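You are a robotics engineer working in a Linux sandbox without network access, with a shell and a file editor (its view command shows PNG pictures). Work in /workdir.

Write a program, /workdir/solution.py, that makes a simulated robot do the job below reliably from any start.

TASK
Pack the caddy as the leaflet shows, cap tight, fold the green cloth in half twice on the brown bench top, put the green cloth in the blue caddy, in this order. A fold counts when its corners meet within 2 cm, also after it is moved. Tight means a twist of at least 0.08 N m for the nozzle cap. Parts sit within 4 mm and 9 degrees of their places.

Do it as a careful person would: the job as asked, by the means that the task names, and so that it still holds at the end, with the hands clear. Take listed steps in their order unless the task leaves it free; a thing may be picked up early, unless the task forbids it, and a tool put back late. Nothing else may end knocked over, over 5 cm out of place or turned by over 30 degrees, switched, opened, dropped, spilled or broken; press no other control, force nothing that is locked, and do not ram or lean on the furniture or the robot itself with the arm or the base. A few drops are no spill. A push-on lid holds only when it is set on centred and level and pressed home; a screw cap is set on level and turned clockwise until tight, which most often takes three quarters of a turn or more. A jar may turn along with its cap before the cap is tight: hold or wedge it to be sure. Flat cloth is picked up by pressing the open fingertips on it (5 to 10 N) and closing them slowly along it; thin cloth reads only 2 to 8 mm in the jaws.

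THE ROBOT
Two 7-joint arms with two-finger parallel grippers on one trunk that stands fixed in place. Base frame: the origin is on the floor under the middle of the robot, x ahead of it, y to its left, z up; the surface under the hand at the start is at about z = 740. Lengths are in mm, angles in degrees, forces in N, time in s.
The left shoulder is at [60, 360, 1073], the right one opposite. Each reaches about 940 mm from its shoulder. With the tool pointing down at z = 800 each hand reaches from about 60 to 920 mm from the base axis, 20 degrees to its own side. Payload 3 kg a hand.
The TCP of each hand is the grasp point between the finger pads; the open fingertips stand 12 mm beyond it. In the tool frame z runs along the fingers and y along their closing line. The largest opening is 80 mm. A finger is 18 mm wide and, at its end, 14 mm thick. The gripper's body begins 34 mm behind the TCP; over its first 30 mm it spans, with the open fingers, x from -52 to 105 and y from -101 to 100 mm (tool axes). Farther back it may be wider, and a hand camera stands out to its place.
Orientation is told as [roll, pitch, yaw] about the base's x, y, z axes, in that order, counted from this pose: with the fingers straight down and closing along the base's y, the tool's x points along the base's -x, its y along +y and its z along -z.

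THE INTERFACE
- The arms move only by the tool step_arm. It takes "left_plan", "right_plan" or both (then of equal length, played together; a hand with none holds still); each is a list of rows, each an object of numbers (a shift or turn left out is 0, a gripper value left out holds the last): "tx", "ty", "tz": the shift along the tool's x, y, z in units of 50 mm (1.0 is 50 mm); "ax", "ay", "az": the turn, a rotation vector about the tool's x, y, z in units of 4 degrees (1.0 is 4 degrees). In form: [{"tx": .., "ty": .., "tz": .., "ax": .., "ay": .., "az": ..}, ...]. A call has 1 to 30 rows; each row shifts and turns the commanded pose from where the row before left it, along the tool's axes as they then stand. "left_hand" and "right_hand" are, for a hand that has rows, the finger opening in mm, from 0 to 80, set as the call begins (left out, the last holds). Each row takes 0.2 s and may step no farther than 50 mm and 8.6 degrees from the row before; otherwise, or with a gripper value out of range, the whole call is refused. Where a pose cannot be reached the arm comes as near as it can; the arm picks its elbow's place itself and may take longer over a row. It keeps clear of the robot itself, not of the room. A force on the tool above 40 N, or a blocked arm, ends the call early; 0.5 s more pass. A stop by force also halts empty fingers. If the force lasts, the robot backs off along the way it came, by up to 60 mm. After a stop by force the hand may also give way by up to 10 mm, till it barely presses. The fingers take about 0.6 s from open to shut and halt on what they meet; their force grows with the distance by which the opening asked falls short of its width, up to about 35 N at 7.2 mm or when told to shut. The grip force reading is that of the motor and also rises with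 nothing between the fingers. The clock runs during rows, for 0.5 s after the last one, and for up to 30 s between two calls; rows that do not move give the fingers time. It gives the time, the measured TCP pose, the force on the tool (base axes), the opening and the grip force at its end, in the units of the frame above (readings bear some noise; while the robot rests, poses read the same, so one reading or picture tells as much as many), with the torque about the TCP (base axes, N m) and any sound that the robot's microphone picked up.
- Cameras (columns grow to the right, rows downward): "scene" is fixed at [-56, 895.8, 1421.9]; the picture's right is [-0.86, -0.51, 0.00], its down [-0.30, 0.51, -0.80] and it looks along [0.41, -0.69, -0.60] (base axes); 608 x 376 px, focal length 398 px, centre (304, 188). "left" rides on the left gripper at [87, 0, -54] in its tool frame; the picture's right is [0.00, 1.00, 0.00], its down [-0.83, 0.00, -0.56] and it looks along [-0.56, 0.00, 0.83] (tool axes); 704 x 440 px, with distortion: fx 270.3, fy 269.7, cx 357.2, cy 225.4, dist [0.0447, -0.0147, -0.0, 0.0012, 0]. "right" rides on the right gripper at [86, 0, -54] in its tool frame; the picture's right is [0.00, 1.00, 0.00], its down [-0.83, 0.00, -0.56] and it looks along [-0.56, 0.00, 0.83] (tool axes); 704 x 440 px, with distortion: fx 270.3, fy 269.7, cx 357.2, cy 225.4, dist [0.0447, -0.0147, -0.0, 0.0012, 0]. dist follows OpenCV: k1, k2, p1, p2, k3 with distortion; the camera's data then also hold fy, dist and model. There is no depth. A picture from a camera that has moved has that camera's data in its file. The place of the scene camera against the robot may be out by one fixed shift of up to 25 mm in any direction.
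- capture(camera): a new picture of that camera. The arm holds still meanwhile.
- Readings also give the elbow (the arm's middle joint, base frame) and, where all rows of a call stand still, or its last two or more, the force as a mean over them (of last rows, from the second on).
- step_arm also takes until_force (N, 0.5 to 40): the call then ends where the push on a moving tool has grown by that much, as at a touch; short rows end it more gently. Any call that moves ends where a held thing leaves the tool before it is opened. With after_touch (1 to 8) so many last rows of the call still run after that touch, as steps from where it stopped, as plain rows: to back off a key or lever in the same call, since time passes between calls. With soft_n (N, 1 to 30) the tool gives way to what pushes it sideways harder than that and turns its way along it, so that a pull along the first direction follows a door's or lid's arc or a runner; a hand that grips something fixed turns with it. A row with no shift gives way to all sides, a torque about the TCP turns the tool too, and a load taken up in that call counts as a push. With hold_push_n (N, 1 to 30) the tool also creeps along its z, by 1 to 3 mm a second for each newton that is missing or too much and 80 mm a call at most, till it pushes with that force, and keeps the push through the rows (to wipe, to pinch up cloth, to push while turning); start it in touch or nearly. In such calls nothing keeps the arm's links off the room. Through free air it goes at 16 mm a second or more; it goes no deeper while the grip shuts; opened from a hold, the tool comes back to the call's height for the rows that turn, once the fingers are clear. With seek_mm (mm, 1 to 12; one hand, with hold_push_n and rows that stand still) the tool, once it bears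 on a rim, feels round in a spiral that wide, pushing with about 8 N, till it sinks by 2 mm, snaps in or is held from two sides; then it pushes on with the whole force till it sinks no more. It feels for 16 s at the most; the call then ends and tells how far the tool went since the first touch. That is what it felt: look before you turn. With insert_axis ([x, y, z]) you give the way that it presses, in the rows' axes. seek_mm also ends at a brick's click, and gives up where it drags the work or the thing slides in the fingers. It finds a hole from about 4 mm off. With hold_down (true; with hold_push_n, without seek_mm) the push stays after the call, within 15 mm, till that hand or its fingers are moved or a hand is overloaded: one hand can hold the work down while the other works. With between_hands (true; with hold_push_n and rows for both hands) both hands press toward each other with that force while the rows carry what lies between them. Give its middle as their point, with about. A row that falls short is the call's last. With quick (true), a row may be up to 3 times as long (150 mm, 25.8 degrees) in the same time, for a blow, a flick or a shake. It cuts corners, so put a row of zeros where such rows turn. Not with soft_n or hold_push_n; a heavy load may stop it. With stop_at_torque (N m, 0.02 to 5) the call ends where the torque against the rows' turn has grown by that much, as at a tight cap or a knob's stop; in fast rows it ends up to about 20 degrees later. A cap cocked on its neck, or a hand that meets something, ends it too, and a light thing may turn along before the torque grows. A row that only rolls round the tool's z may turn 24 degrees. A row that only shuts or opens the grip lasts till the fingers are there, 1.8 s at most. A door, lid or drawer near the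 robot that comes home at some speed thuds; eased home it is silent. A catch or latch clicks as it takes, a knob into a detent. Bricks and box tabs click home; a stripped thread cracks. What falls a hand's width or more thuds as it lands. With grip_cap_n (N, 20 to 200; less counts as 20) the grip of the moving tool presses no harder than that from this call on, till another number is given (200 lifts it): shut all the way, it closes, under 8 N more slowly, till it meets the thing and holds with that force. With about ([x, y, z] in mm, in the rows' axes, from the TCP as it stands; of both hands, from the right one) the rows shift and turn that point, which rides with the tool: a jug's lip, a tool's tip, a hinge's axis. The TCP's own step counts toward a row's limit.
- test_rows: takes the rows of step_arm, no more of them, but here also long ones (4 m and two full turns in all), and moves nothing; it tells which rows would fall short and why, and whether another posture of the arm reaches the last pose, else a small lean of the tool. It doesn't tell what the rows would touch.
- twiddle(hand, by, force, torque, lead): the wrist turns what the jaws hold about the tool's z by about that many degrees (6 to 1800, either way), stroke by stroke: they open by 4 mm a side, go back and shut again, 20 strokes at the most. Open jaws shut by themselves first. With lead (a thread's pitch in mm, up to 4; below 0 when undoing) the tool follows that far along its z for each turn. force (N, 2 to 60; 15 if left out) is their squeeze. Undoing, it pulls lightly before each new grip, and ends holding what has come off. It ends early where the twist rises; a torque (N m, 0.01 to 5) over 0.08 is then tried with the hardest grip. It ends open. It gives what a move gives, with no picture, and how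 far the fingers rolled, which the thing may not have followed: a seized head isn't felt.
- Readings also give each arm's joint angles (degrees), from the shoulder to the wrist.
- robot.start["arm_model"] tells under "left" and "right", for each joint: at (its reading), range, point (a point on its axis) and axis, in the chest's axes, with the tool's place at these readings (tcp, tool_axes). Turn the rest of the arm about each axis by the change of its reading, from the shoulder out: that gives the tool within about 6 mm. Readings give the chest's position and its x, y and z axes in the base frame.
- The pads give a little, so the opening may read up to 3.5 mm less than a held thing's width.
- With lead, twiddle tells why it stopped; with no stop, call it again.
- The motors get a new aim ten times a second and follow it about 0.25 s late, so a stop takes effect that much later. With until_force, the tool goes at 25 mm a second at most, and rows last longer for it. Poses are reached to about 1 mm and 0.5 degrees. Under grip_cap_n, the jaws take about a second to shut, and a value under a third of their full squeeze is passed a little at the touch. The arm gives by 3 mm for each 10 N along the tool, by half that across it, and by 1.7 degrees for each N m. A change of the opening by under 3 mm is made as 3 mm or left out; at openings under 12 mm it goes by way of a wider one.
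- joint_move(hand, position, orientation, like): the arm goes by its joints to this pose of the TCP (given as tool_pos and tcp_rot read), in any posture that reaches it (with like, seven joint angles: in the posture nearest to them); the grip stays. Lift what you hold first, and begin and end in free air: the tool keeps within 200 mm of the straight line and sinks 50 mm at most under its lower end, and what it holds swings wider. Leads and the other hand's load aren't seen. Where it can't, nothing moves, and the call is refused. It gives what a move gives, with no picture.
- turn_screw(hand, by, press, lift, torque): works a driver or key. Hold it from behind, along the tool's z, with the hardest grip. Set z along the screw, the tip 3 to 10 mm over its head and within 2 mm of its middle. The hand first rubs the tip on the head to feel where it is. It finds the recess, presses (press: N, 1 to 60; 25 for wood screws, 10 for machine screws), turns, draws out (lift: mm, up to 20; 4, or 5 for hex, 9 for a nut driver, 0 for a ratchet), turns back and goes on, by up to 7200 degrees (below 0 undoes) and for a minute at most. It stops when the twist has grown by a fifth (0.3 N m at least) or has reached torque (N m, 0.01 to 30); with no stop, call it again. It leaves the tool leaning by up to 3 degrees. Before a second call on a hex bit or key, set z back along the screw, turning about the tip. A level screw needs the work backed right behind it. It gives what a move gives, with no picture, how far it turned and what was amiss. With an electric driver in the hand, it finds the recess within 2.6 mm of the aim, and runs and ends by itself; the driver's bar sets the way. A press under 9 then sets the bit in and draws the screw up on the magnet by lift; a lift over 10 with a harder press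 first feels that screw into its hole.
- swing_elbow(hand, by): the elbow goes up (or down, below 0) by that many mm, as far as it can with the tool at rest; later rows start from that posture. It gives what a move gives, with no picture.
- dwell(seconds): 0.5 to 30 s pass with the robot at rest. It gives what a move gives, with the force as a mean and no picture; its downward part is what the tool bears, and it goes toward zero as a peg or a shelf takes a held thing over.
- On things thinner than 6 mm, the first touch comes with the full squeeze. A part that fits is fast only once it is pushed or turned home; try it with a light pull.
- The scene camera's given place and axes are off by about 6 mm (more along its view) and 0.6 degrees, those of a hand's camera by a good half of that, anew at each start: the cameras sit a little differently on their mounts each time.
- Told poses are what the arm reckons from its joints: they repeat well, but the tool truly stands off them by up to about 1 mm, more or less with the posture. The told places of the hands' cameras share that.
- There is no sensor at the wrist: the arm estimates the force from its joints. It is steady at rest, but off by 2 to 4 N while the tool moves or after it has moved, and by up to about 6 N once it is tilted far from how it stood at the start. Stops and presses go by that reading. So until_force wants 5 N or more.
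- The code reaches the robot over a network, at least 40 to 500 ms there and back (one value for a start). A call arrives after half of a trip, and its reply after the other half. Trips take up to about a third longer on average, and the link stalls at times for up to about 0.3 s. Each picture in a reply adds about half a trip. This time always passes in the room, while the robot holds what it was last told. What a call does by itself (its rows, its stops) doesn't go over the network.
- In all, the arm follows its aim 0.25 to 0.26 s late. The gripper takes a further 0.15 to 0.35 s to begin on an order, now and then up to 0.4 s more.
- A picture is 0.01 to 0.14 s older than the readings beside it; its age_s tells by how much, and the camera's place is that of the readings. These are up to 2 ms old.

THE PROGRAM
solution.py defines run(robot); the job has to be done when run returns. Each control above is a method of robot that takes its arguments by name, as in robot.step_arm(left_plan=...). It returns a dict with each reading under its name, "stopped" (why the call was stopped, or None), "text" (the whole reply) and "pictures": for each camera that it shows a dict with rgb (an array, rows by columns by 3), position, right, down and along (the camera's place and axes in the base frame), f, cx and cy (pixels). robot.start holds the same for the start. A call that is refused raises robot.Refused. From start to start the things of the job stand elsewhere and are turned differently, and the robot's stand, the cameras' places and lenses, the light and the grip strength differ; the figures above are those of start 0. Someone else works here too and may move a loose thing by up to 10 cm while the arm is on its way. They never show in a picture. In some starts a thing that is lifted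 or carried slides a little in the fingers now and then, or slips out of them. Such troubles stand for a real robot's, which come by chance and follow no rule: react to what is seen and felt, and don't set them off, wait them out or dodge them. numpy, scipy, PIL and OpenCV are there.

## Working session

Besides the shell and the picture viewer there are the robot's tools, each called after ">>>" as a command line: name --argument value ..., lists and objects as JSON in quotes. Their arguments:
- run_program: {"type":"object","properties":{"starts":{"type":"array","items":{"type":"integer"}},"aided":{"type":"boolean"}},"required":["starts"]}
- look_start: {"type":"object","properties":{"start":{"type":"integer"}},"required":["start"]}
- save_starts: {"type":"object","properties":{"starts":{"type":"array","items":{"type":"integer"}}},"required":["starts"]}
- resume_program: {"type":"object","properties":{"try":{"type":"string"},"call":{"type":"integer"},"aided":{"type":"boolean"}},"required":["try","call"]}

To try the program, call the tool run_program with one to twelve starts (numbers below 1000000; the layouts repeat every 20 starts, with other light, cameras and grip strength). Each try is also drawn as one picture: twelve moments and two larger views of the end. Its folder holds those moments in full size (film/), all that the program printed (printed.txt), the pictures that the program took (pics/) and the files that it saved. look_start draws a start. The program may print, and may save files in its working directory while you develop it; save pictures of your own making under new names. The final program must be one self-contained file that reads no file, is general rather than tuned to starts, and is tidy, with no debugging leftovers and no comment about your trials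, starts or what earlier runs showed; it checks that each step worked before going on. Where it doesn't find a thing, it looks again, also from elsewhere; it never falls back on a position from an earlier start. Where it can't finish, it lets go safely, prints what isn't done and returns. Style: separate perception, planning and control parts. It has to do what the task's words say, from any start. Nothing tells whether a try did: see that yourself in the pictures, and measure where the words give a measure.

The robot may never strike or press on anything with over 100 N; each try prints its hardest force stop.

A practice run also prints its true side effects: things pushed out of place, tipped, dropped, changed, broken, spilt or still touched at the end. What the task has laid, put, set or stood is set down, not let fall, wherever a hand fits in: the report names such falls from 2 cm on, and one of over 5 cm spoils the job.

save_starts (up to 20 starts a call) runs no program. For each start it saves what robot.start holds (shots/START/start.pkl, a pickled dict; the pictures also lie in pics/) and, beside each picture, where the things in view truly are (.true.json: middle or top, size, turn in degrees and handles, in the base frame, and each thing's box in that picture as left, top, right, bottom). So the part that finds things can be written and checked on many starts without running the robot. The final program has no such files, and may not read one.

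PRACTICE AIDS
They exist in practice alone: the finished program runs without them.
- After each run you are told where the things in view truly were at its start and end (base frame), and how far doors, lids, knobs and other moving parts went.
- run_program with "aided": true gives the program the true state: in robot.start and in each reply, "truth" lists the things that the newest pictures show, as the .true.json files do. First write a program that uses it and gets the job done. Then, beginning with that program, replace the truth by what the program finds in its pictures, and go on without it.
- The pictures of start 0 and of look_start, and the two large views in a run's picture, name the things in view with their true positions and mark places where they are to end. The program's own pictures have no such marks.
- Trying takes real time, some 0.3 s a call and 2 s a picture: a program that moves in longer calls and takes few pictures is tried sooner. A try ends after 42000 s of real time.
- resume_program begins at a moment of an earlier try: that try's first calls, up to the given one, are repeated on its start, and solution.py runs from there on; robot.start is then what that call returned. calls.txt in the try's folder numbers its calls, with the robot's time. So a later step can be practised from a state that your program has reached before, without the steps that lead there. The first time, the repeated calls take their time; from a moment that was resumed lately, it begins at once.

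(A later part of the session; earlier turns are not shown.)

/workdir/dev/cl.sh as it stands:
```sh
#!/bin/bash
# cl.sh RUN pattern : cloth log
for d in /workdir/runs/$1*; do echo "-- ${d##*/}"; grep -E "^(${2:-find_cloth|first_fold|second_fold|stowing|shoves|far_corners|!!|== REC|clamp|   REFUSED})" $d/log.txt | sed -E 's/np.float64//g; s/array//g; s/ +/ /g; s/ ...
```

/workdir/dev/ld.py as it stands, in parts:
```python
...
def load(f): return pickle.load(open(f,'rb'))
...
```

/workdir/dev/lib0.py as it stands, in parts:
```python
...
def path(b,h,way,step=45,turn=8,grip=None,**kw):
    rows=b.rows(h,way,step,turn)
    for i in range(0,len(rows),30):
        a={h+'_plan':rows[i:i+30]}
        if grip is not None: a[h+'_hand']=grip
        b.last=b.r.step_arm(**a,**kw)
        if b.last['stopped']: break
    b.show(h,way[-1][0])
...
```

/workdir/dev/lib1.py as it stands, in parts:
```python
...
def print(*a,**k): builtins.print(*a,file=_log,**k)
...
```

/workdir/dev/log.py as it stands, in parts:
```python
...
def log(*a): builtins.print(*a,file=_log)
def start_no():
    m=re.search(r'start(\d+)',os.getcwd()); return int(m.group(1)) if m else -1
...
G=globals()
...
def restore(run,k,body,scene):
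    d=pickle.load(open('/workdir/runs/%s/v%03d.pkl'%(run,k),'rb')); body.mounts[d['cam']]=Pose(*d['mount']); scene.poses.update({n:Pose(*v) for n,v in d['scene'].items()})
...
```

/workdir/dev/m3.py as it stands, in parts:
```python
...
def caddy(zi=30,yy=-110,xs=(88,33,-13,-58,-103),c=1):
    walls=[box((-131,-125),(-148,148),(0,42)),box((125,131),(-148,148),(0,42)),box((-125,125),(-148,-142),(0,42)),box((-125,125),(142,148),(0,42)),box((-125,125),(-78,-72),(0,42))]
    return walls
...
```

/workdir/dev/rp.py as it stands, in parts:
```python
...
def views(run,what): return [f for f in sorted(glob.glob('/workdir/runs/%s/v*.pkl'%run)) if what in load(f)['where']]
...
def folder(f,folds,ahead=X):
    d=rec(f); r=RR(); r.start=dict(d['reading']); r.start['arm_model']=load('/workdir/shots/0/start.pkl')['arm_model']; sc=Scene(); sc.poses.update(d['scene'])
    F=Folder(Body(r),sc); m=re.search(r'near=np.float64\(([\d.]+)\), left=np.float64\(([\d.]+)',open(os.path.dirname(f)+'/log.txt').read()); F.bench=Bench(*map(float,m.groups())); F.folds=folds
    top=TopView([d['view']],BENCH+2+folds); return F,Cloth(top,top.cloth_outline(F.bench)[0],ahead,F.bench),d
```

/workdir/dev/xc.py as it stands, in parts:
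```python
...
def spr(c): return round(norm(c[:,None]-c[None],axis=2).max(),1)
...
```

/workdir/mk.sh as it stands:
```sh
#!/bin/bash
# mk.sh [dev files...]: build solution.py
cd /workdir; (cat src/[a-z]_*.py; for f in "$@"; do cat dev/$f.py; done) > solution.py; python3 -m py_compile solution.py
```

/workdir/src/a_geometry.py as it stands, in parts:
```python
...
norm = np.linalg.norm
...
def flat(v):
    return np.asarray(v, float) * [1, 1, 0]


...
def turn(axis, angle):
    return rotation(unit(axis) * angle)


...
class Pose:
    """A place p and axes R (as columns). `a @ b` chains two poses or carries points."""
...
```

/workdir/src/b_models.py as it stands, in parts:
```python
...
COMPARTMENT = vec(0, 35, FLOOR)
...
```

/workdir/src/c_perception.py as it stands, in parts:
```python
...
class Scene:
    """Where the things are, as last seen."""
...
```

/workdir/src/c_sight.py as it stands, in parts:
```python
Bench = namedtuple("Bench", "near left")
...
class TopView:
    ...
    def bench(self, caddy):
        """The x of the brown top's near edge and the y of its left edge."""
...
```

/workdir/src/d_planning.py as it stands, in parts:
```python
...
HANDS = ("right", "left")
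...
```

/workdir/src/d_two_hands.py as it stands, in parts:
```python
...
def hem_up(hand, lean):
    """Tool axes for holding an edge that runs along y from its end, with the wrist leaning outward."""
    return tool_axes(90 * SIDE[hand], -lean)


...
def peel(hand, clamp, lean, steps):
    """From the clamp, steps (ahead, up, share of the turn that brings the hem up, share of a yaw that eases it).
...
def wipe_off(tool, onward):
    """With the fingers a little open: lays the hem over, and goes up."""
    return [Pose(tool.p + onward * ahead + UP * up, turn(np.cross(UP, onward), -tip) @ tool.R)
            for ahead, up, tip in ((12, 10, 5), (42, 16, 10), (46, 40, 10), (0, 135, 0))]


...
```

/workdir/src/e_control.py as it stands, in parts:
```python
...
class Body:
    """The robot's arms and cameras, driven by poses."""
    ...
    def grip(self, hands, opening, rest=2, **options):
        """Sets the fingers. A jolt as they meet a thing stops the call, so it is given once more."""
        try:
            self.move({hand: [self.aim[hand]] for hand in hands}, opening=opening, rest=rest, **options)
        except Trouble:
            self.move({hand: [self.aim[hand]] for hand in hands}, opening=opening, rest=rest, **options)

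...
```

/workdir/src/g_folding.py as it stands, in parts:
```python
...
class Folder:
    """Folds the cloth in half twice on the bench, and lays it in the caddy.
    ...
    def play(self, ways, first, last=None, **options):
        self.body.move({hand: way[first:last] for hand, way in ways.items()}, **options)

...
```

```bash
cd /workdir; cat > /tmp/s.py <<'E'
exec(open('/workdir/dev/rp.py').read())
for s in (624,626):
  for f in sorted(glob.glob('/workdir/runs/050_start%d/v*.pkl'%s)):
    d=load(f)
    if 'far_corners' in d['where'] or 'find_cloth' in d['where']:
        print(s,f[-8:],d['where'][-30:],d['cam'],[t for t in d['truth'] if t['name']=='green cloth'])
E
OMP_NUM_THREADS=1 python3 /tmp/s.py | cut -c1-620 | sed -n 4,10p; grep -n "HAND_BODY =" -A8 src/b_models.py; grep -n "^CADDY\b\|^FLOOR\|WALL" src/b_models.py
```

```text
624 v012.pkl ep>fold_strip>far_corners>look right [{'name': 'green cloth', 'centre': [516.0, 299.0, 758.0], 'corners': [[432.0, 381.0, 759.0], [423.0, 219.0, 743.0], [639.0, 220.0, 743.0], [648.0, 378.0, 749.0]], 'top_z': 847.0, 'own_corners': [[522.0, 238.0, 835.0], [524.0, 229.0, 838.0], [639.0, 220.0, 743.0], [633.0, 220.0, 741.0]], 'lies_open': 0.3}]
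624 v013.pkl ep>fold_strip>far_corners>look left [{'name': 'green cloth', 'centre': [516.0, 299.0, 758.0], 'corners': [[432.0, 381.0, 759.0], [423.0, 219.0, 744.0], [639.0, 220.0, 743.0], [648.0, 378.0, 749.0]], 'top_z': 847.0, 'own_corners': [[522.0, 238.0, 835.0], [524.0, 229.0, 838.0], [639.0, 220.0, 743.0], [633.0, 220.0, 741.0]], 'lies_open': 0.3}]
624 v014.pkl ep>fold_strip>far_corners>look right [{'name': 'green cloth', 'centre': [535.0, 299.0, 749.0], 'corners': [[445.0, 381.0, 756.0], [439.0, 220.0, 742.0], [638.0, 219.0, 743.0], [648.0, 378.0, 749.0]], 'top_z': 801.0, 'own_corners': [[575.0, 238.0, 788.0], [575.0, 228.0, 791.0], [638.0, 219.0, 743.0], [632.0, 219.0, 741.0]], 'lies_open': 0.27}]
624 v015.pkl ep>fold_strip>far_corners>look left [{'name': 'green cloth', 'centre': [535.0, 299.0, 749.0], 'corners': [[445.0, 381.0, 756.0], [439.0, 220.0, 742.0], [638.0, 219.0, 743.0], [648.0, 378.0, 749.0]], 'top_z': 801.0, 'own_corners': [[575.0, 238.0, 788.0], [575.0, 228.0, 791.0], [638.0, 219.0, 743.0], [632.0, 219.0, 741.0]], 'lies_open': 0.27}]
624 v016.pkl step>find_cloth>look_from>look left [{'name': 'green cloth', 'centre': [552.0, 298.0, 745.0], 'corners': [[461.0, 378.0, 759.0], [453.0, 218.0, 741.0], [652.0, 222.0, 743.0], [659.0, 378.0, 748.0]], 'top_z': 761.0, 'own_corners': [[637.0, 225.0, 749.0], [649.0, 221.0, 744.0], [652.0, 222.0, 743.0], [646.0, 223.0, 741.0]], 'lies_open': 0.26}]
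624 v019.pkl step>find_cloth>look_from>look left [{'name': 'green cloth', 'centre': [554.0, 352.0, 744.0], 'corners': [[454.0, 427.0, 743.0], [448.0, 271.0, 749.0], [647.0, 275.0, 760.0], [652.0, 435.0, 741.0]], 'top_z': 760.0, 'own_corners': [[466.0, 424.0, 747.0], [457.0, 427.0, 744.0], [454.0, 427.0, 743.0], [460.0, 427.0, 741.0]], 'lies_open': 0.26}]
624 v021.pkl step>find_cloth>look_from>look left [{'name': 'green cloth', 'centre': [367.0, 355.0, 743.0], 'corners': [[269.0, 431.0, 734.0], [268.0, 274.0, 719.0], [459.0, 278.0, 761.0], [465.0, 437.0, 741.0]], 'top_z': 761.0, 'own_corners': [[278.0, 427.0, 746.0], [270.0, 431.0, 739.0], [269.0, 431.0, 734.0], [274.0, 430.0, 734.0]], 'lies_open': 0.27}]
112:HAND_BODY = [Solid([(side * x, y, z) for side in (1, -1) for y in (-101, 101)
113-                    for x, z in ((18, -34), (21, -70), (32, -90), (32, -110))]),
114-             box((-52, -20), (-17, 17), (-83, -48)),
115-             box((74, 110), (-17, 17), (-84, -52)),
116-             box((20, 100), (-20, 20), (-112, -80)),
117-             lathe([(46, -110), (62, -125), (62, -260)], sides=8)]
118-
119-
120-@functools.lru_cache(None)
212:FLOOR, INSERT_TOP, WALL_TOP = 6.0, 30.0, 42.0
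216:CADDY = Shape([box((-131, -125), (-148, 148), (0, WALL_TOP)), box((125, 131), (-148, 148), (0, WALL_TOP)),
217:               box((-126, 126), (-148, -142), (0, WALL_TOP)), box((-126, 126), (142, 148), (0, WALL_TOP)),
218:               box((-126, 126), (-78, -72), (0, WALL_TOP)), box((-125, 125), (-142, -78), (0, INSERT_TOP)),
```

```bash
cd /workdir; cat > /tmp/s.py <<'E'
exec(open('/workdir/dev/rp.py').read())
for run in sorted(glob.glob('/workdir/runs/050_*')+glob.glob('/workdir/runs/049_*')):
  out=[];k=0
  for f in sorted(glob.glob(run+'/v*.pkl')):
    d=load(f)
    if ('far_corners' in d['where'] and d['cam']=='left') or ('find_cloth' in d['where'] and k):
        t=[t for t in d['truth'] if t['name']=='green cloth'][0]; c=np.array(t['corners']); o=np.array(t['own_corners']); o=o[np.argsort(o[:,2])]
        near=c[np.argsort(c[:,0])[:2]]; near=near[np.argsort(near[:,1])]; r=d['reading']; k+=1
        if 'far_corners' in d['where']:
            out.append('tcp%4.0f hem%3.0f%3.0f L1 %3.0f bot %3.0f(%2.0f) %3.0f(%2.0f)'%(r['right_tool_pos'][0]-o[0,0],*(o[2:,2]-r['right_tool_pos'][2]),o[0,0],o[0,0]-near[0,0],near[0,2]-740,o[0,0]-near[1,0],near[1,2]-740))
        else:
            out.append('L1 %3.0f bot %3.0f(%2.0f) %3.0f(%2.0f) top%2.0f d %s'%(o[0,0],o[0,0]-near[0,0],near[0,2]-740,o[0,0]-near[1,0],near[1,2]-740,t['top_z']-740,(o[2:,0]-o[0,0]).astype(int))); break
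  print(run[-3:],' | '.join(out))
E
OMP_NUM_THREADS=1 python3 /tmp/s.py
```

```text
564 tcp-119 hem  1  6 L1 642 bot 214(17) 206(22) | tcp -63 hem  2  6 L1 642 bot 189(12) 194(15) | L1 652 bot 190(12) 180(18) top21 d [  4 -12]
566 tcp-114 hem 10 14 L1 689 bot 210( 4) 203(22) | tcp -68 hem 10 15 L1 691 bot 192( 7) 183(17) | L1 709 bot 189(12) 169(22) top24 d [ 6 -2]
569 tcp-113 hem 11 14 L1 687 bot 211( 3) 204(21) | tcp -71 hem 10 14 L1 687 bot 193( 2) 196(14) | L1 702 bot 192( 6) 196(16) top26 d [ -1 -11]
570 tcp-116 hem  9 15 L1 704 bot 210( 4) 205(21) | tcp -71 hem  9 15 L1 704 bot 192( 5) 197(14) | L1 722 bot 190( 8) 203(16) top24 d [-1 -6]
585 tcp-107 hem 16 19 L1 684 bot 200(16) 202(16) | tcp -60 hem 16 19 L1 684 bot 184(19) 186(11) | L1 685 bot 175( 6) 171(15) top26 d [11 20]
592 tcp-115 hem  9 13 L1 640 bot 211( 2) 203(23) | tcp -56 hem  9 12 L1 642 bot 183(16) 191( 8) | L1 661 bot 178(17) 206(10) top29 d [11  1]
595 tcp -98 hem 14 14 L1 689 bot 186( 1) 186(14) | tcp -48 hem 14 14 L1 690 bot 185( 3) 169(22) | L1 707 bot 177(12) 170(16) top29 d [ 5 18]
597 tcp-102 hem 13 14 L1 676 bot 201( 6) 191(23) | tcp -56 hem 13 14 L1 674 bot 184( 4) 169(18) | L1 683 bot 178( 8) 146(25) top31 d [21  6]
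600 
603 tcp-114 hem 11 15 L1 688 bot 209(10) 202(24) | tcp -55 hem 11 15 L1 688 bot 191(12) 185(17) | L1 692 bot 192( 5) 184(22) top24 d [  5 -13]
607 tcp-115 hem  2  8 L1 636 bot 209( 1) 200(16) | tcp -53 hem  1  8 L1 636 bot 182(17) 167(14) | L1 627 bot 174(16) 122(15) top24 d [ 6 12]
614 tcp-113 hem  8 12 L1 754 bot 209( 1) 208( 7) | tcp -63 hem 10 12 L1 765 bot 189( 9) 193(22) | L1 778 bot 179(13) 183(23) top23 d [11 15]
620 tcp-109 hem-11 12 L1 575 bot 194( 1) 195(14) | tcp -48 hem-11 12 L1 577 bot 180(16) 178(21) | L1 593 bot 175( 2) 152(15) top38 d [ 6 18]
621 tcp-104 hem 16 17 L1 698 bot 192( 2) 193(14) | tcp -53 hem 16 18 L1 699 bot 186(14) 178(15) | L1 707 bot 173( 3) 166( 7) top33 d [23 14]
623 tcp-112 hem 14 18 L1 688 bot 211( 5) 205(18) | tcp -56 hem 14 17 L1 687 bot 190(14) 179(10) | L1 701 bot 188(14) 158(12) top25 d [ 6 -5]
624 tcp-111 hem  8 10 L1 633 bot 210( 4) 201(19) | tcp -56 hem  8 11 L1 632 bot 193( 2) 187(16) | L1 646 bot 193( 1) 185(19) top21 d [ 3 -9]
625 tcp-111 hem 12 16 L1 688 bot 211( 1) 206(17) | tcp -56 hem 11 15 L1 688 bot 193( 1) 185(18) | L1 698 bot 188(12) 190(11) top28 d [12  4]
626 tcp-110 hem 12 14 L1 684 bot 202(17) 196(23) | tcp -58 hem 13 15 L1 684 bot 186(16) 181(15) | L1 689 bot 172( 7) 159( 7) top28 d [ 7 16]
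627 tcp-109 hem  8 11 L1 632 bot 211( 3) 200(16) | tcp -54 hem  8 12 L1 632 bot 192( 9) 178(19) | L1 643 bot 189(12) 175(22) top30 d [12  2]
629 tcp-108 hem 15 20 L1 685 bot 208( 8) 200(20) | tcp -56 hem 14 19 L1 685 bot 190(10) 169(24) | L1 696 bot 187( 9) 141(25) top25 d [9 5]
630 tcp-113 hem 11 13 L1 703 bot 209( 6) 203(23) | tcp -60 hem 12 14 L1 704 bot 189(11) 185(13) | L1 716 bot 177(21) 169( 7) top29 d [14 16]
632 tcp-116 hem  7  8 L1 636 bot 209( 5) 206(18) | tcp -56 hem  7  9 L1 638 bot 189( 9) 184(23) | L1 659 bot 187( 9) 200(10) top29 d [ 5 -3]
634 tcp-102 hem 14 18 L1 744 bot 205( 5) 191(27) | tcp -50 hem 14 18 L1 744 bot 189( 3) 177(14) | L1 750 bot 179(15) 162(17) top28 d [17 12]
635 tcp-108 hem 16 17 L1 700 bot 204(16) 201(22) | tcp -53 hem 15 17 L1 700 bot 186(14) 173(14) | L1 710 bot 175( 5) 170(16) top24 d [17 12]
```

```bash
cd /workdir; for s in 620 621 626 630 634 635; do echo -n "$s "; grep -E "^ST" runs/050_start$s/log.txt | awk '{n=split($2,a,">"); printf "%s:%s ", substr(a[n],1,4), $NF}' | cut -c1-330; echo; done; grep -E "^ST" runs/050_start621/log.txt | sed -n '5,30p' | cut -c1-100
```

```text
620 fold:77.8 fold:57.3 grip:55.5 fold:23.6 shov:23.6 shov:23.6 touc:23.5 shov:23.2 with:23.6 shov:23.6 shov:23.6 touc:23.2 shov:23.8 with:23.6 shov:23.6 shov:23.6 touc:23.6 shov:21.6 with:21.5 play:21.5 play:21.5 play:21.5 grip:22.6 with:22.6 with:21.4 shov:22.3 shov:22.3 touc:21.6 shov:22.0 with:22.4 shov:22.4 shov:22.4 touc:21.2 

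621 fold:84.4 fold:59.9 grip:66.9 fold:24.3 shov:24.3 shov:24.3 touc:24.5 shov:24.1 with:24.1 shov:24.1 shov:24.1 touc:24.1 shov:24.1 with:23.9 play:23.9 play:23.9 play:23.9 grip:25.6 play:23.0 play:23.0 grip:22.8 play:18.1 

626 fold:89.5 fold:60.7 grip:66.0 fold:21.6 shov:21.6 shov:21.6 touc:21.6 shov:20.3 with:20.5 play:20.5 play:20.5 play:20.5 grip:24.0 play:23.0 play:23.1 grip:21.6 play:15.1 

630 fold:87.8 fold:63.5 grip:66.3 fold:16.4 shov:16.4 shov:16.4 touc:17.4 shov:17.0 with:15.4 play:15.4 play:15.4 play:15.4 grip:18.4 play:16.4 play:16.4 grip:25.2 play:10.3 

634 fold:84.5 fold:58.4 grip:59.7 fold:17.9 shov:17.9 shov:17.9 touc:18.9 shov:18.2 with:17.7 play:17.7 play:17.7 play:17.7 grip:18.5 play:17.0 play:16.3 grip:17.1 play:9.5 

635 fold:87.4 fold:60.7 grip:62.2 fold:19.3 shov:19.3 shov:19.3 touc:18.9 shov:17.5 with:17.7 play:17.7 play:17.7 play:17.7 grip:20.7 play:17.3 play:18.2 grip:19.7 play:11.0 

ST clamp_overhang>shove L1 [707, 136, 741] [[7, -2, 1], [14, -1, 6], [23, -5, 6]] 24.3
ST clamp_overhang>shove L1 [707, 136, 741] [[7, -2, 1], [14, -1, 6], [23, -5, 6]] 24.3
ST shove>touch_down L1 [707, 136, 741] [[7, -2, 1], [14, -1, 7], [23, -6, 6]] 24.5
ST clamp_overhang>shove L1 [394, 407, 741] [[-7, 1, 1], [-15, 0, 7], [-23, 5, 5]] 24.1
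ST shove>withdraw L1 [394, 407, 741] [[-7, 1, 1], [-15, 1, 6], [-23, 5, 5]] 24.1
ST clamp_overhang>shove L1 [394, 407, 741] [[-7, 1, 1], [-15, 1, 6], [-23, 5, 5]] 24.1
ST clamp_overhang>shove L1 [394, 407, 741] [[-7, 1, 1], [-15, 1, 6], [-23, 5, 5]] 24.1
ST shove>touch_down L1 [394, 407, 741] [[-7, 1, 1], [-15, 1, 7], [-23, 5, 5]] 24.1
ST clamp_overhang>shove L1 [388, 405, 740] [[-7, 2, 1], [-15, 1, 7], [-23, 6, 4]] 24.1
ST shove>withdraw L1 [387, 405, 740] [[-6, 2, 0], [-15, 2, 5], [-23, 6, 2]] 23.9
ST clamp>play L1 [387, 405, 740] [[-6, 2, 0], [-15, 2, 5], [-23, 6, 2]] 23.9
ST clamp>play L1 [387, 405, 740] [[-6, 2, 0], [-15, 2, 5], [-23, 6, 2]] 23.9
ST clamp>play L1 [387, 405, 740] [[-6, 2, 0], [-15, 2, 5], [-23, 6, 2]] 23.9
ST clamp>grip L1 [387, 400, 749] [[-8, 2, 1], [-16, 3, 5], [-24, 8, 4]] 25.6
ST stow>play L1 [662, 0, 999] [[0, 2, 7], [2, -3, 16], [-1, 0, 23]] 23.0
ST stow>play L1 [509, 0, 779] [[0, 2, 7], [2, -3, 16], [-1, -1, 23]] 23.0
ST stow>grip L1 [504, -8, 778] [[1, 1, 6], [6, 8, 11], [8, 4, 21]] 22.8
ST stow>play L1 [482, -3, 747] [[-2, 2, 1], [-1, 8, 6], [-16, 6, 6]] 18.1
```

```bash
cd /workdir; cat > /tmp/s.py <<'E'
import re,glob,numpy as np
for run in sorted(glob.glob('/workdir/runs/050_*')+glob.glob('/workdir/runs/049_*')):
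    L=open(run+'/log.txt').read().split('\n')
    idx=[i for i,l in enumerate(L) if l.startswith('far_corners')]
    if not idx: continue
    i=idx[-1]
    num=lambda s:[float(v) for v in re.findall(r'-?\d+\.?\d*',s)]
    mv=[l for l in L[i:i+12] if ' step_ ' in l][:3]
    r=num(mv[0].split(' r ')[1])[:3]; l=num(mv[0].split(' l ')[1])[:3]; lean=num(mv[0].split(' r ')[1])[4]
    st=[np.array(num(s.split('L1')[1])[:12]).reshape(4,3) for s in L[i:i+14] if s.startswith('ST')][:3]
    own=np.array(num(L[i].split('own')[1])[:12]).reshape(4,3)
    if len(st)<3: continue
    a,b,c=st
    print(run[-3:],'tcp-L1 %.0f left%+.0f z%.0f'%(r[0]-a[0,0],l[0]-r[0],r[2]-740),'held',(a[0]+a[2:]-r).round().astype(int)[:,[0,2]].tolist(),'open',(b[0]+b[2:]-r).round().astype(int)[:,[0,2]].tolist(),'end',(c[0]+c[2:]-r).round().astype(int)[:,0].tolist(),'z',c[2:,2].astype(int),'d',c[2:,0].astype(int),'dL1',c[0,0]-a[0,0], 'K',((c[0]+c[2:]-r)[:,0]-(a[0]+a[2:]-r)[:,2]).round())
E
python3 /tmp/s.py
```

```text
564 tcp-L1 -44 left+2 z24 held [[1, 2], [0, 6]] open [[1, 2], [0, 6]] end [-2, -4] z [21 26] d [-48 -50] dL1 2.0 K [ -4. -10.]
566 tcp-L1 -52 left+18 z30 held [[0, 10], [0, 14]] open [[0, 10], [0, 14]] end [-4, -6] z [34 43] d [-60 -62] dL1 3.0 K [-14. -20.]
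569 tcp-L1 -58 left+15 z29 held [[1, 11], [0, 14]] open [[1, 11], [0, 14]] end [2, 1] z [28 37] d [-57 -58] dL1 1.0 K [ -9. -13.]
570 tcp-L1 -61 left+19 z29 held [[0, 9], [-1, 15]] open [[0, 9], [-1, 15]] end [0, -1] z [32 45] d [-62 -63] dL1 1.0 K [ -9. -16.]
585 tcp-L1 -38 left+16 z27 held [[0, 16], [0, 19]] open [[-6, 16], [-6, 19]] end [-14, -18] z [42 49] d [-47 -51] dL1 -5.0 K [-29. -36.]
592 tcp-L1 -47 left+6 z31 held [[0, 9], [-1, 13]] open [[-6, 9], [-7, 13]] end [-3, -12] z [32 37] d [-46 -55] dL1 -4.0 K [-12. -25.]
595 tcp-L1 -39 left+10 z23 held [[0, 14], [0, 14]] open [[-6, 14], [-6, 14]] end [-3, -3] z [38 38] d [-37 -37] dL1 -5.0 K [-17. -17.]
597 tcp-L1 -38 left+23 z24 held [[0, 14], [0, 15]] open [[-6, 14], [-5, 15]] end [-15, -17] z [43 39] d [-50 -52] dL1 -3.0 K [-29. -32.]
603 tcp-L1 -37 left+17 z28 held [[-1, 10], [-2, 14]] open [[-14, 8], [-14, 14]] end [-6, -12] z [32 30] d [-37 -43] dL1 -6.0 K [-16. -26.]
607 tcp-L1 -24 left+24 z26 held [[-2, 2], [-1, 8]] open [[-16, 2], [-15, 8]] end [-19, -18] z [24 31] d [-31 -30] dL1 -12.0 K [-20. -26.]
614 tcp-L1 -45 left+4 z27 held [[0, 9], [-1, 11]] open [[-12, 9], [-13, 11]] end [-15, -21] z [26 40] d [-51 -57] dL1 -9.0 K [-24. -32.]
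620 tcp-L1 -35 left+2 z29 held [[0, -11], [0, 13]] open [[-7, -9], [-1, 6]] end [53, 58] z [13  1] d [18 23] dL1 0.0 K [64. 45.]
621 tcp-L1 -33 left+14 z24 held [[0, 16], [0, 17]] open [[-8, 19], [-8, 20]] end [48, 57] z [6 6] d [14 23] dL1 1.0 K [32. 40.]
623 tcp-L1 -41 left+20 z28 held [[-1, 14], [-1, 18]] open [[2, 7], [-7, 16]] end [48, 37] z [3 5] d [ 6 -5] dL1 1.0 K [34. 20.]
624 tcp-L1 -44 left+16 z24 held [[-1, 8], [-1, 12]] open [[2, 12], [6, 8]] end [35, 47] z [8 3] d [-9  3] dL1 0.0 K [28. 36.]
625 tcp-L1 -39 left+17 z27 held [[0, 12], [-1, 16]] open [[6, 7], [1, 15]] end [51, 43] z [3 5] d [12  4] dL1 0.0 K [40. 28.]
626 tcp-L1 -33 left+18 z27 held [[0, 14], [0, 16]] open [[-1, 5], [-7, 17]] end [56, 52] z [1 5] d [20 16] dL1 3.0 K [42. 36.]
627 tcp-L1 -39 left+16 z25 held [[0, 9], [0, 12]] open [[0, 4], [-2, 21]] end [51, 41] z [3 9] d [12  2] dL1 0.0 K [42. 29.]
629 tcp-L1 -38 left+19 z28 held [[0, 14], [0, 19]] open [[2, 7], [-5, 13]] end [47, 43] z [3 5] d [9 5] dL1 0.0 K [33. 24.]
630 tcp-L1 -43 left+15 z26 held [[1, 12], [0, 13]] open [[7, 7], [2, 19]] end [58, 60] z [3 3] d [14 16] dL1 1.0 K [45. 46.]
632 tcp-L1 -45 left+13 z28 held [[-2, 7], [-1, 9]] open [[2, 9], [6, 4]] end [45, 53] z [11  3] d [-3  5] dL1 3.0 K [38. 44.]
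634 tcp-L1 -26 left+14 z24 held [[1, 15], [1, 18]] open [[-6, 13], [0, 14]] end [41, 46] z [8 4] d [12 17] dL1 3.0 K [26. 28.]
635 tcp-L1 -34 left+11 z27 held [[0, 16], [-1, 17]] open [[2, 6], [-3, 18]] end [52, 47] z [2 4] d [17 12] dL1 1.0 K [36. 30.]
```

```bash
cd /workdir
for s in 627 625 624; do grep -n "clamp>grip" -B1 runs/050_start$s/log.txt | head -1 | cut -c1-60; done; sed -n 96,101p runs/050_start627/calls.txt | cut -c1-150
cat > dev/x23.py <<'E'
# resume after the packet's clamp: variants of the laying
def lay(hand,clamp,lean,place,path):
    way = peel(hand, clamp, 45, ((0, 82, 0, 0), (35, 90, 0.3, 0.7), (100, 130, 1, 1), (160, 245, 1, 0.8)))
    y = peel(hand, clamp, lean, [(0, 0, 1, 0)])[0].p[1]
    way += [place @ Pose((x, y, z), turn(Y,-tip)@hem_up(hand, lean)) for x, z, tip in path]
    return way + wipe_off(way[-1], place.R @ -X)
def box_():
    t=[t for t in SPY.truth or [] if t['name']=='green cloth']
    if t: log('   BOX',(np.array(t[0]['corners'])-CP).round().astype(int).tolist(),'top',t[0]['top_z']-CP[2])
def _run(robot):
    body,scene=Body(robot),Scene(); run='050_start%d'%start_no()
    fs=sorted(f for f in os.listdir('/workdir/runs/'+run) if f.endswith('.pkl')); restore(run,int(fs[-1][1:4]),body,scene)
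    F=Folder(body,scene); F.folds=2; caddy=scene.poses['caddy']; G['CP']=caddy@COMPARTMENT
    F.bench=Bench(caddy.p[0]-175,caddy.p[1]+658)
    place=caddy@Pose(COMPARTMENT+Y*(5-np.mean([body.aim[h].p[1] for h in HANDS])))
    ways={h:lay(h,body.aim[h],l,place,PATH) for h,l in zip(HANDS,(24,48))}
    st('clamp'); n=len(PATH)
    F.play(ways,0,5,length=24,rest=2); box_()
    for k in range(5,4+n): F.play(ways,k,k+1,length=20); box_()
    body.grip(HANDS,18,rest=1); F.play(ways,4+n,length=12); box_()
    o=own(); i=IDX; print('END',(o[i[1:]]-o[i[0]])[:,:2].round().astype(int).tolist(),spr(o))
E
cat > dev/p.py <<'E'
PATH=((70,250,60),(82,200,60),(80,165,60),(30,112,45),(-28,64,12),(-60,36,0))
E
./mk.sh log xc x22 x23 p
```

```text
132-   #98 step_ t220(1144) grip  r [273.0, 253.7, 750.2] [7
112-   #85 step_ t184(952) grip  r [327.6, 205.1, 749.6] [70
135-   #101 step_ t224(1132) grip  r [273.5, 291.6, 749.8] [
96 215.9 s step_arm
97 217.4 s step_arm
98 219.8 s step_arm
99 226.5 s step_arm
100 230.1 s step_arm
101 234.6 s step_arm
```

>>> resume_program --try "050_start627" --call 98 --aided true

```text
start 627: the program ran to its end; ended at 248 s after 9 calls; force stops 0; side effects: none; picture: runs/051_start627/film.png
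truly, at the start (base frame, mm): square bottle middle [681.0, -424.0, 795.0], turned -179.0 degrees; round brush middle [503.0, -420.0, 808.0], turned -90.0 degrees; flat pencil middle [457.0, -420.0, 806.0], turned -90.0 degrees; clamp pad middle [312.0, -386.0, 770.0], turned -76.0 degrees; clamp pad middle [664.0, -269.0, 770.0], turned 138.0 degrees; nozzle cap middle [662.0, -332.0, 755.0], turned -161.0 degrees; green cloth middle [566.0, 160.0, 741.0], its own corners [[352.0, 316.0, 741.0], [369.0, -5.0, 741.0], [771.0, 11.0, 741.0], [755.0, 332.0, 741.0]], 100% lying open; brown bench top top [645.0, -15.0, 740.0], turned -90.0 degrees; blue caddy top [470.0, -175.0, 746.0], turned -90.0 degrees; blue caddy middle [470.0, -210.0, 761.0], turned -90.0 degrees; tip block middle [613.0, -540.0, 760.0], turned -90.0 degrees; green rib middle [421.0, -522.0, 761.0], turned -90.0 degrees; black rib middle [416.0, -559.0, 761.0], turned -90.0 degrees; root block middle [628.0, -615.0, 757.0], turned -90.0 degrees; red rib middle [427.0, -596.0, 761.0], turned -90.0 degrees; leaflet middle [850.0, -230.0, 873.0], turned -89.0 degrees
truly, at the end (base frame, mm): square bottle middle [681.0, -424.0, 795.0], turned -179.0 degrees; round brush middle [503.0, -420.0, 808.0], turned -90.0 degrees; flat pencil middle [457.0, -420.0, 806.0], turned -90.0 degrees; clamp pad middle [312.0, -386.0, 770.0], turned -76.0 degrees; clamp pad middle [664.0, -269.0, 770.0], turned 138.0 degrees; nozzle cap middle [662.0, -332.0, 755.0], turned -161.0 degrees; green cloth middle [476.0, -167.0, 751.0], its own corners [[384.0, -98.0, 753.0], [377.0, -103.0, 751.0], [375.0, -94.0, 749.0], [376.0, -92.0, 747.0]], 27% lying open; brown bench top top [645.0, -15.0, 740.0], turned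 -90.0 degrees; blue caddy top [470.0, -175.0, 746.0], turned -90.0 degrees; blue caddy middle [470.0, -210.0, 761.0], turned -90.0 degrees; green rib middle [421.0, -522.0, 761.0], turned -90.0 degrees; black rib middle [416.0, -559.0, 761.0], turned -90.0 degrees; red rib middle [427.0, -596.0, 761.0], turned -90.0 degrees; tip block middle [613.0, -540.0, 760.0], turned -90.0 degrees; blue rib middle [419.0, -633.0, 761.0], turned -90.0 degrees; leaflet middle [850.0, -230.0, 873.0], turned -89.0 degrees
END [[-7, -5], [-8, 6], [-9, 4]] 11.7
```

```bash
cd /workdir; d=$(ls -d runs/* | tail -1); echo $d; sed -E 's/ +/ /g' $d/log.txt | cut -c1-260
```

```text
runs/051_start627
ST clamp L1 [274, 389, 752] [[-9, -2, 0], [4, 9, 1], [-1, 10, 2]] 17.1
 #1 step_ t226(923) play r [474.1, 72.2, 995.3] [25.9, 32.2, -62.3] F[0.7, 5.8, 3.0] w3.1 q[38, 6, 10, 130, 70, 18, 54] l [476.8, 195.2, 996.6] [-31.1, 41.7, 67.9] F[-0.9, -3.1, -2.3] w4.2 q[38, -17, -24, 155, 76, 34, 29] 
 #2 step_ t230(958) play r [539.5, -230.5, 996.2] [61.9, 11.5, -69.0] F[1.2, 6.0, 5.0] w3.1 q[14, -9, 1, 148, 152, 23, -56] l [540.0, -108.4, 998.0] [-68.9, 22.0, 45.9] F[-1.1, -2.7, -3.6] w4.2 q[57, 17, -14, 118, 160, 26, -47] 
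ST play L1 [536, -107, 1001] [[-4, -6, 2], [-2, 9, -1], [-4, 9, 1]] 15.4
 BOX [[69, 89, 109], [68, -64, 250], [130, -65, 89], [105, 84, 234]] top 257.1265074263474
 #3 step_ t231(975) play r [551.5, -230.8, 946.9] [61.9, 11.5, -69.0] F[1.5, 4.2, 6.0] w3.1 q[13, -1, 1, 147, 155, 30, -62] l [551.5, -108.8, 947.8] [-68.8, 22.0, 45.9] F[-1.6, -2.3, -1.7] w4.2 q[56, 23, -14, 117, 161, 32, -48] 
ST play L1 [548, -107, 951] [[-4, -6, 2], [-2, 9, -1], [-5, 8, 1]] 15.4
 BOX [[80, 88, 59], [80, -64, 201], [142, -66, 39], [117, 83, 167]] top 207.12650742634742
 #4 step_ t232(988) play r [549.1, -230.9, 911.5] [61.9, 11.6, -68.8] F[0.7, 4.1, 5.0] w3.1 q[12, 4, 0, 147, 157, 36, -65] l [549.5, -109.1, 913.3] [-68.9, 22.0, 45.8] F[-1.6, -3.3, -1.8] w4.2 q[56, 27, -13, 117, 163, 36, -50] 
ST play L1 [546, -108, 916] [[-4, -5, 2], [-2, 10, -1], [-5, 9, 1]] 15.4
 BOX [[71, 76, 171], [75, -67, 71], [155, -64, 30], [132, 87, 61]] top 172.12650742634742
 #5 step_ t234(1004) play r [499.6, -231.2, 858.6] [47.5, 16.7, -72.3] F[1.8, 5.8, 2.2] w3.1 q[13, 8, 2, 149, 151, 28, -53] l [500.3, -109.3, 860.4] [-56.5, 31.9, 51.6] F[-1.7, -1.9, -2.9] w4.2 q[54, 29, -8, 119, 158, 32, -36] 
ST play L1 [498, -108, 864] [[-4, -6, 3], [-3, 9, 0], [-4, 9, 2]] 15.3
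 BOX [[33, 86, 50], [28, -65, 113], [123, -73, 14], [124, 87, 14]] top 121.12650742634742
 #6 step_ t236(1023) play r [441.6, -231.4, 811.5] [12.9, 23.3, -84.7] F[-0.1, 5.3, 3.0] w3.1 q[8, 12, 13, 151, 96, 16, 14] l [442.8, -109.1, 811.7] [-18.0, 46.9, 77.0] F[-0.3, -2.9, -1.7] w4.2 q[42, 31, 8, 120, 126, 25, 11] 
ST play L1 [443, -108, 816] [[-2, -5, 6], [-3, 9, 2], [-2, 10, 3]] 15.3
 BOX [[-25, 87, 44], [-26, -68, 52], [119, -74, 15], [116, 88, 18]] top 76.12650742634742
 #7 step_ t237(1037) play r [410.3, -231.5, 783.9] [0.1, 23.9, -89.8] F[2.3, 4.8, 3.3] w3.1 q[9, 14, 12, 153, 78, 20, 33] l [410.6, -108.8, 784.6] [-0.4, 48.3, 90.1] F[-0.3, -4.5, -0.7] w4.2 q[39, 34, 12, 122, 116, 27, 26] 
ST play L1 [411, -107, 788] [[0, -6, 7], [-2, 9, 3], [-1, 9, 4]] 15.7
 BOX [[-60, 87, 16], [-61, -69, 23], [101, -69, 21], [100, 91, 1]] top 49.126507426347416
 #8 step_ t243(1108) grip r [411.1, -232.1, 784.5] [0.4, 24.0, -89.9] F[1.1, 0.6, 1.6] w18.2 q[8, 14, 12, 153, 79, 20, 33] l [411.3, -110.2, 784.8] [-0.5, 48.1, 89.8] F[-1.3, 1.9, -1.2] w18.2 q[39, 34, 12, 121, 116, 27, 26] 
ST grip L1 [410, -101, 782] [[0, -7, 5], [-7, 4, 1], [-5, 3, 4]] 13.6
 #9 step_ t248(1129) play r [409.6, -232.4, 918.0] [-0.4, 23.9, -90.3] F[1.4, 1.0, 0.2] w18.2 q[8, -14, 8, 161, 46, 36, 67] l [411.1, -106.3, 916.9] [0.3, 48.0, 90.3] F[-0.6, 1.7, -2.4] w18.2 q[36, 15, 16, 130, 98, 25, 51] 
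ST play L1 [384, -98, 753] [[-7, -5, -2], [-8, 6, -6], [-9, 4, -4]] 11.7
 BOX [[-94, 83, 1], [-99, -70, 10], [101, -69, 20], [100, 91, 1]] top 25.126507426347416
```

```bash
cd /workdir; W=250 dev/cl.sh 050_start620 '' 's/ own .*//'; grep -E " grip " runs/050_start620/log.txt | sed -n 4,5p | cut -c1-260; grep -n "^DROOP" src/*.py
```

```text
-- 050_start620
find_cloth size [404 325.2] full 0.98 centre [481.8 325.9] head -7.0 err [[1,-2],[1,1],[2,-4],[3,0]]
first_fold c23 n120 r4(-7,0)[301 349 765] l0(-7,0)[662 303 765] 
find_cloth size [417.3 170.2] full 0.94 centre [506.9 223.9] head -0.1 err [[-6,-3],[23,-17]]
shoves c10 right (0,0)->(0,0) to [419 356 0] -0 
find_cloth size [399 164.6] full 0.96 centre [419.5 359 ] head 0.6 err [[6,-3],[2,-3]]
shoves c5 right (0,0)->(0,0) to [411 356 0] -0 
find_cloth size [393.9 164.5] full 0.96 centre [419.7 358.9] head 0.2 err [[6,-4],[2,-4]]
clamp w [2.6,2.6]
far_corners {'right': ([582.,275.,0]),'left': ([592.,440.,0])}
far_corners {'right': ([584.,275.,0]),'left': ([592.,442.,0])}
find_cloth size [197.5 162.8] full 0.98 centre [519.9 359.7] head -3.8 err [[-1,-2]]
shoves c23 left (-93,0)->(90,0) to [520 389 0] 180 
find_cloth size [203 165] full 0.98 centre [525 388] head -179.8 err [[0,2]]
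shoves c30 left (-89,0)->(-90,0) to [525 317 0] -180 
find_cloth size [202.5 164.6] full 0.98 centre [524.7 317.3] head -179.3 err [[0,1]]
shoves c15 right (90,18)->(90,18) to [307 387 0] 180 
find_cloth size [183.4 165.1] full 0.92 centre [311.8 392.1] head 178.7 err [[-2,4]]
!! clamp OutOfReach a pose was out of reach
== RECOVER
find_cloth size [178.5 164.4] full 0.94 centre [313.3 392.3] head 179.2 err [[-1,4]]
shoves c10 right (89,0)->(89,0) to [301 390 0] 180 
find_cloth size [173.5 165 ] full 0.93 centre [312.8 392.5] head 179.9 err [[-1,6]]
shoves c10 right (89,0)->(90,0) to [298 389 0] -180 
find_cloth size [165.8 165 ] full 0.94 centre [309.9 389.4] head 179.6 err [[1,5]]
shoves c10 right (89,0)->(90,0) to [294 389 0] -180 
find_cloth size [153.6 164.5] full 0.94 centre [309.7 390 ] head 179.9 err [[0,4]]
== RECOVER
find_cloth size [153.1 164.9] full 0.94 centre [309.5 390.1] head 179.9 err [[0,5]]
== RECOVER
   #62 step_ t143(709) grip  r [216.2, 296.0, 746.9] [69.8, -0.3, -3.9] F[-1.0, 1.0, 0.9] w2.6 q[46, 53, 27, 108, 162, 42, -105] l [224.7, 419.8, 742.7] [-70.2, -0.2, 8.8] F[0.3, 2.4, 3.2] w2.6 q[-18, 42, -30, 152, 61, 82, -109] 
   #70 step_ t157(868) grip  r [557.8, 296.4, 770.2] [0.4, 45.6, -92.3] F[-1.4, 1.4, -0.7] w17.6 q[47, 66, 9, 67, 65, 21, 83] l [561.8, 405.7, 769.5] [-0.8, 44.9, 86.4] F[0.7, 0.8, 2.3] w17.6 q[8, 39, -26, 119, 66, 68, 21] 
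src/b_models.py:236:DROOP = 0.47
```

```bash
cd /workdir; cat > /tmp/s.py <<'E'
exec(open('/workdir/dev/rp.py').read())
for run in sorted(glob.glob('/workdir/runs/050_*')):
  s=run[-3:]
  for f in views(os.path.basename(run),'find_cloth')[1:]:
    d=load(f); o=own(d); sp=norm(o[:,None]-o[None],axis=2).max()
    if d['cam']!='left': continue
    folds=2 if sp<60 else 1
    try: F,c,d=folder(f,folds,X)
    except Trouble: continue
    near=round(F.scene.poses['caddy'].p[0]/10)*10-175
    k=o[o[:,0]<near+15]
    L=[norm(c.corners[1,sd_]-c.corners[-1,sd_]) for sd_ in (-1,1)]
    true=[int(np.hypot(near-p[0],min(p[2]-743,0))*np.sign(near-p[0])) for p in k]
    if folds==2 or c.overhang>5: print(s,folds,'seen oh %.0f %.0f'%tuple(F.bench.near-c.corners[-1,q][0] for q in (-1,1)),'len %.0f %.0f'%tuple(L),'true',true,'eye %.0f'%(c.top.eye[0]-near))
E
OMP_NUM_THREADS=1 timeout 550 python3 /tmp/s.py | awk '$5>-20 || $2==2' | cut -c1-90 | pr -2 -t -w 170
```

```text
620 1 seen oh 15 31 len 388 410 true [36, 28] eye 149				     625 2 seen oh 30 33 len 203 211 true [23, 29, 24, 19] eye 12
620 1 seen oh 18 22 len 389 399 true [39, 33] eye 148				     626 1 seen oh 18 14 len 393 396 true [33, 25] eye 113
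620 2 seen oh -169 -188 len 204 190 true [] eye 196				     626 2 seen oh -166 -179 len 199 200 true [] eye 198
620 2 seen oh -184 -177 len 198 208 true [] eye 218				     626 2 seen oh 31 32 len 204 206 true [26, 30, 16, 10] eye 12
620 2 seen oh -184 -177 len 198 207 true [] eye 222				     627 1 seen oh 19 20 len 388 399 true [32, 25] eye 118
620 2 seen oh 28 18 len 184 183 true [38, 40, 23, 19] eye 145			     627 2 seen oh -156 -165 len 203 202 true [] eye 201
620 2 seen oh 21 17 len 177 180 true [40, 41, 23, 19] eye 150			     627 2 seen oh -161 -162 len 206 209 true [] eye 204
620 2 seen oh 16 18 len 169 178 true [44, 44, 26, 22] eye 147			     627 2 seen oh 32 34 len 204 210 true [21, 30, 23, 18] eye 73
620 2 seen oh 16 16 len 162 170 true [49, 48, 32, 28] eye 144			     629 1 seen oh 20 23 len 394 405 true [30, 22] eye 111
620 2 seen oh 8 12 len 147 160 true [55, 55, 37, 35] eye 144			     629 2 seen oh -160 -201 len 203 201 true [] eye 199
620 2 seen oh 8 12 len 147 159 true [55, 55, 37, 35] eye 147			     629 2 seen oh 30 31 len 201 210 true [24, 28, 27, 21] eye 5
621 1 seen oh 20 26 len 397 409 true [31, 22] eye 117				     630 1 seen oh 20 27 len 393 409 true [30, 22] eye 116
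621 1 seen oh 20 26 len 397 409 true [32, 23] eye 117				     630 2 seen oh -137 -143 len 199 199 true [] eye 166
621 2 seen oh -131 -141 len 204 198 true [] eye 166				     630 2 seen oh 34 31 len 204 205 true [29, 26, 19, 14] eye 7
621 2 seen oh 30 28 len 208 211 true [16, 24, 8, 2] eye 11			     632 1 seen oh 19 25 len 393 405 true [34, 25] eye 113
621 2 seen oh 37 36 len 208 212 true [23, 31, 14, 8] eye 12			     632 2 seen oh -173 -160 len 199 201 true [] eye 203
623 1 seen oh 22 25 len 395 408 true [30, 23] eye 118				     632 2 seen oh -163 -166 len 205 206 true [] eye 207
623 2 seen oh -164 -196 len 196 199 true [] eye 206				     632 2 seen oh 31 26 len 200 202 true [18, 24, 24, 19] eye 84
623 2 seen oh 30 34 len 198 206 true [23, 32, 30, 26] eye 11			     634 1 seen oh 21 26 len 400 409 true [28, 20] eye 118
624 1 seen oh 20 20 len 390 399 true [34, 26] eye 112				     634 1 seen oh 20 28 len 396 410 true [33, 25] eye 118
624 2 seen oh -151 -159 len 208 206 true [] eye 196				     634 2 seen oh -120 -137 len 201 195 true [] eye 165
624 2 seen oh -154 -158 len 209 208 true [] eye 198				     634 2 seen oh 32 32 len 201 209 true [24, 27, 21, 10] eye 9
624 2 seen oh 26 29 len 198 207 true [17, 25, 27, 22] eye 83			     635 1 seen oh 24 22 len 403 405 true [29, 23] eye 119
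624 2 seen oh 28 29 len 200 207 true [17, 25, 28, 22] eye 88			     635 1 seen oh 21 25 len 399 406 true [34, 26] eye 117
624 2 seen oh 26 27 len 192 199 true [23, 30, 32, 29] eye 83			     635 2 seen oh -133 -139 len 201 202 true [] eye 169
625 1 seen oh 22 23 len 396 407 true [27, 21] eye 115				     635 2 seen oh 35 30 len 207 206 true [24, 26, 16, 10] eye 12
625 2 seen oh -161 -159 len 202 203 true [] eye 204
```

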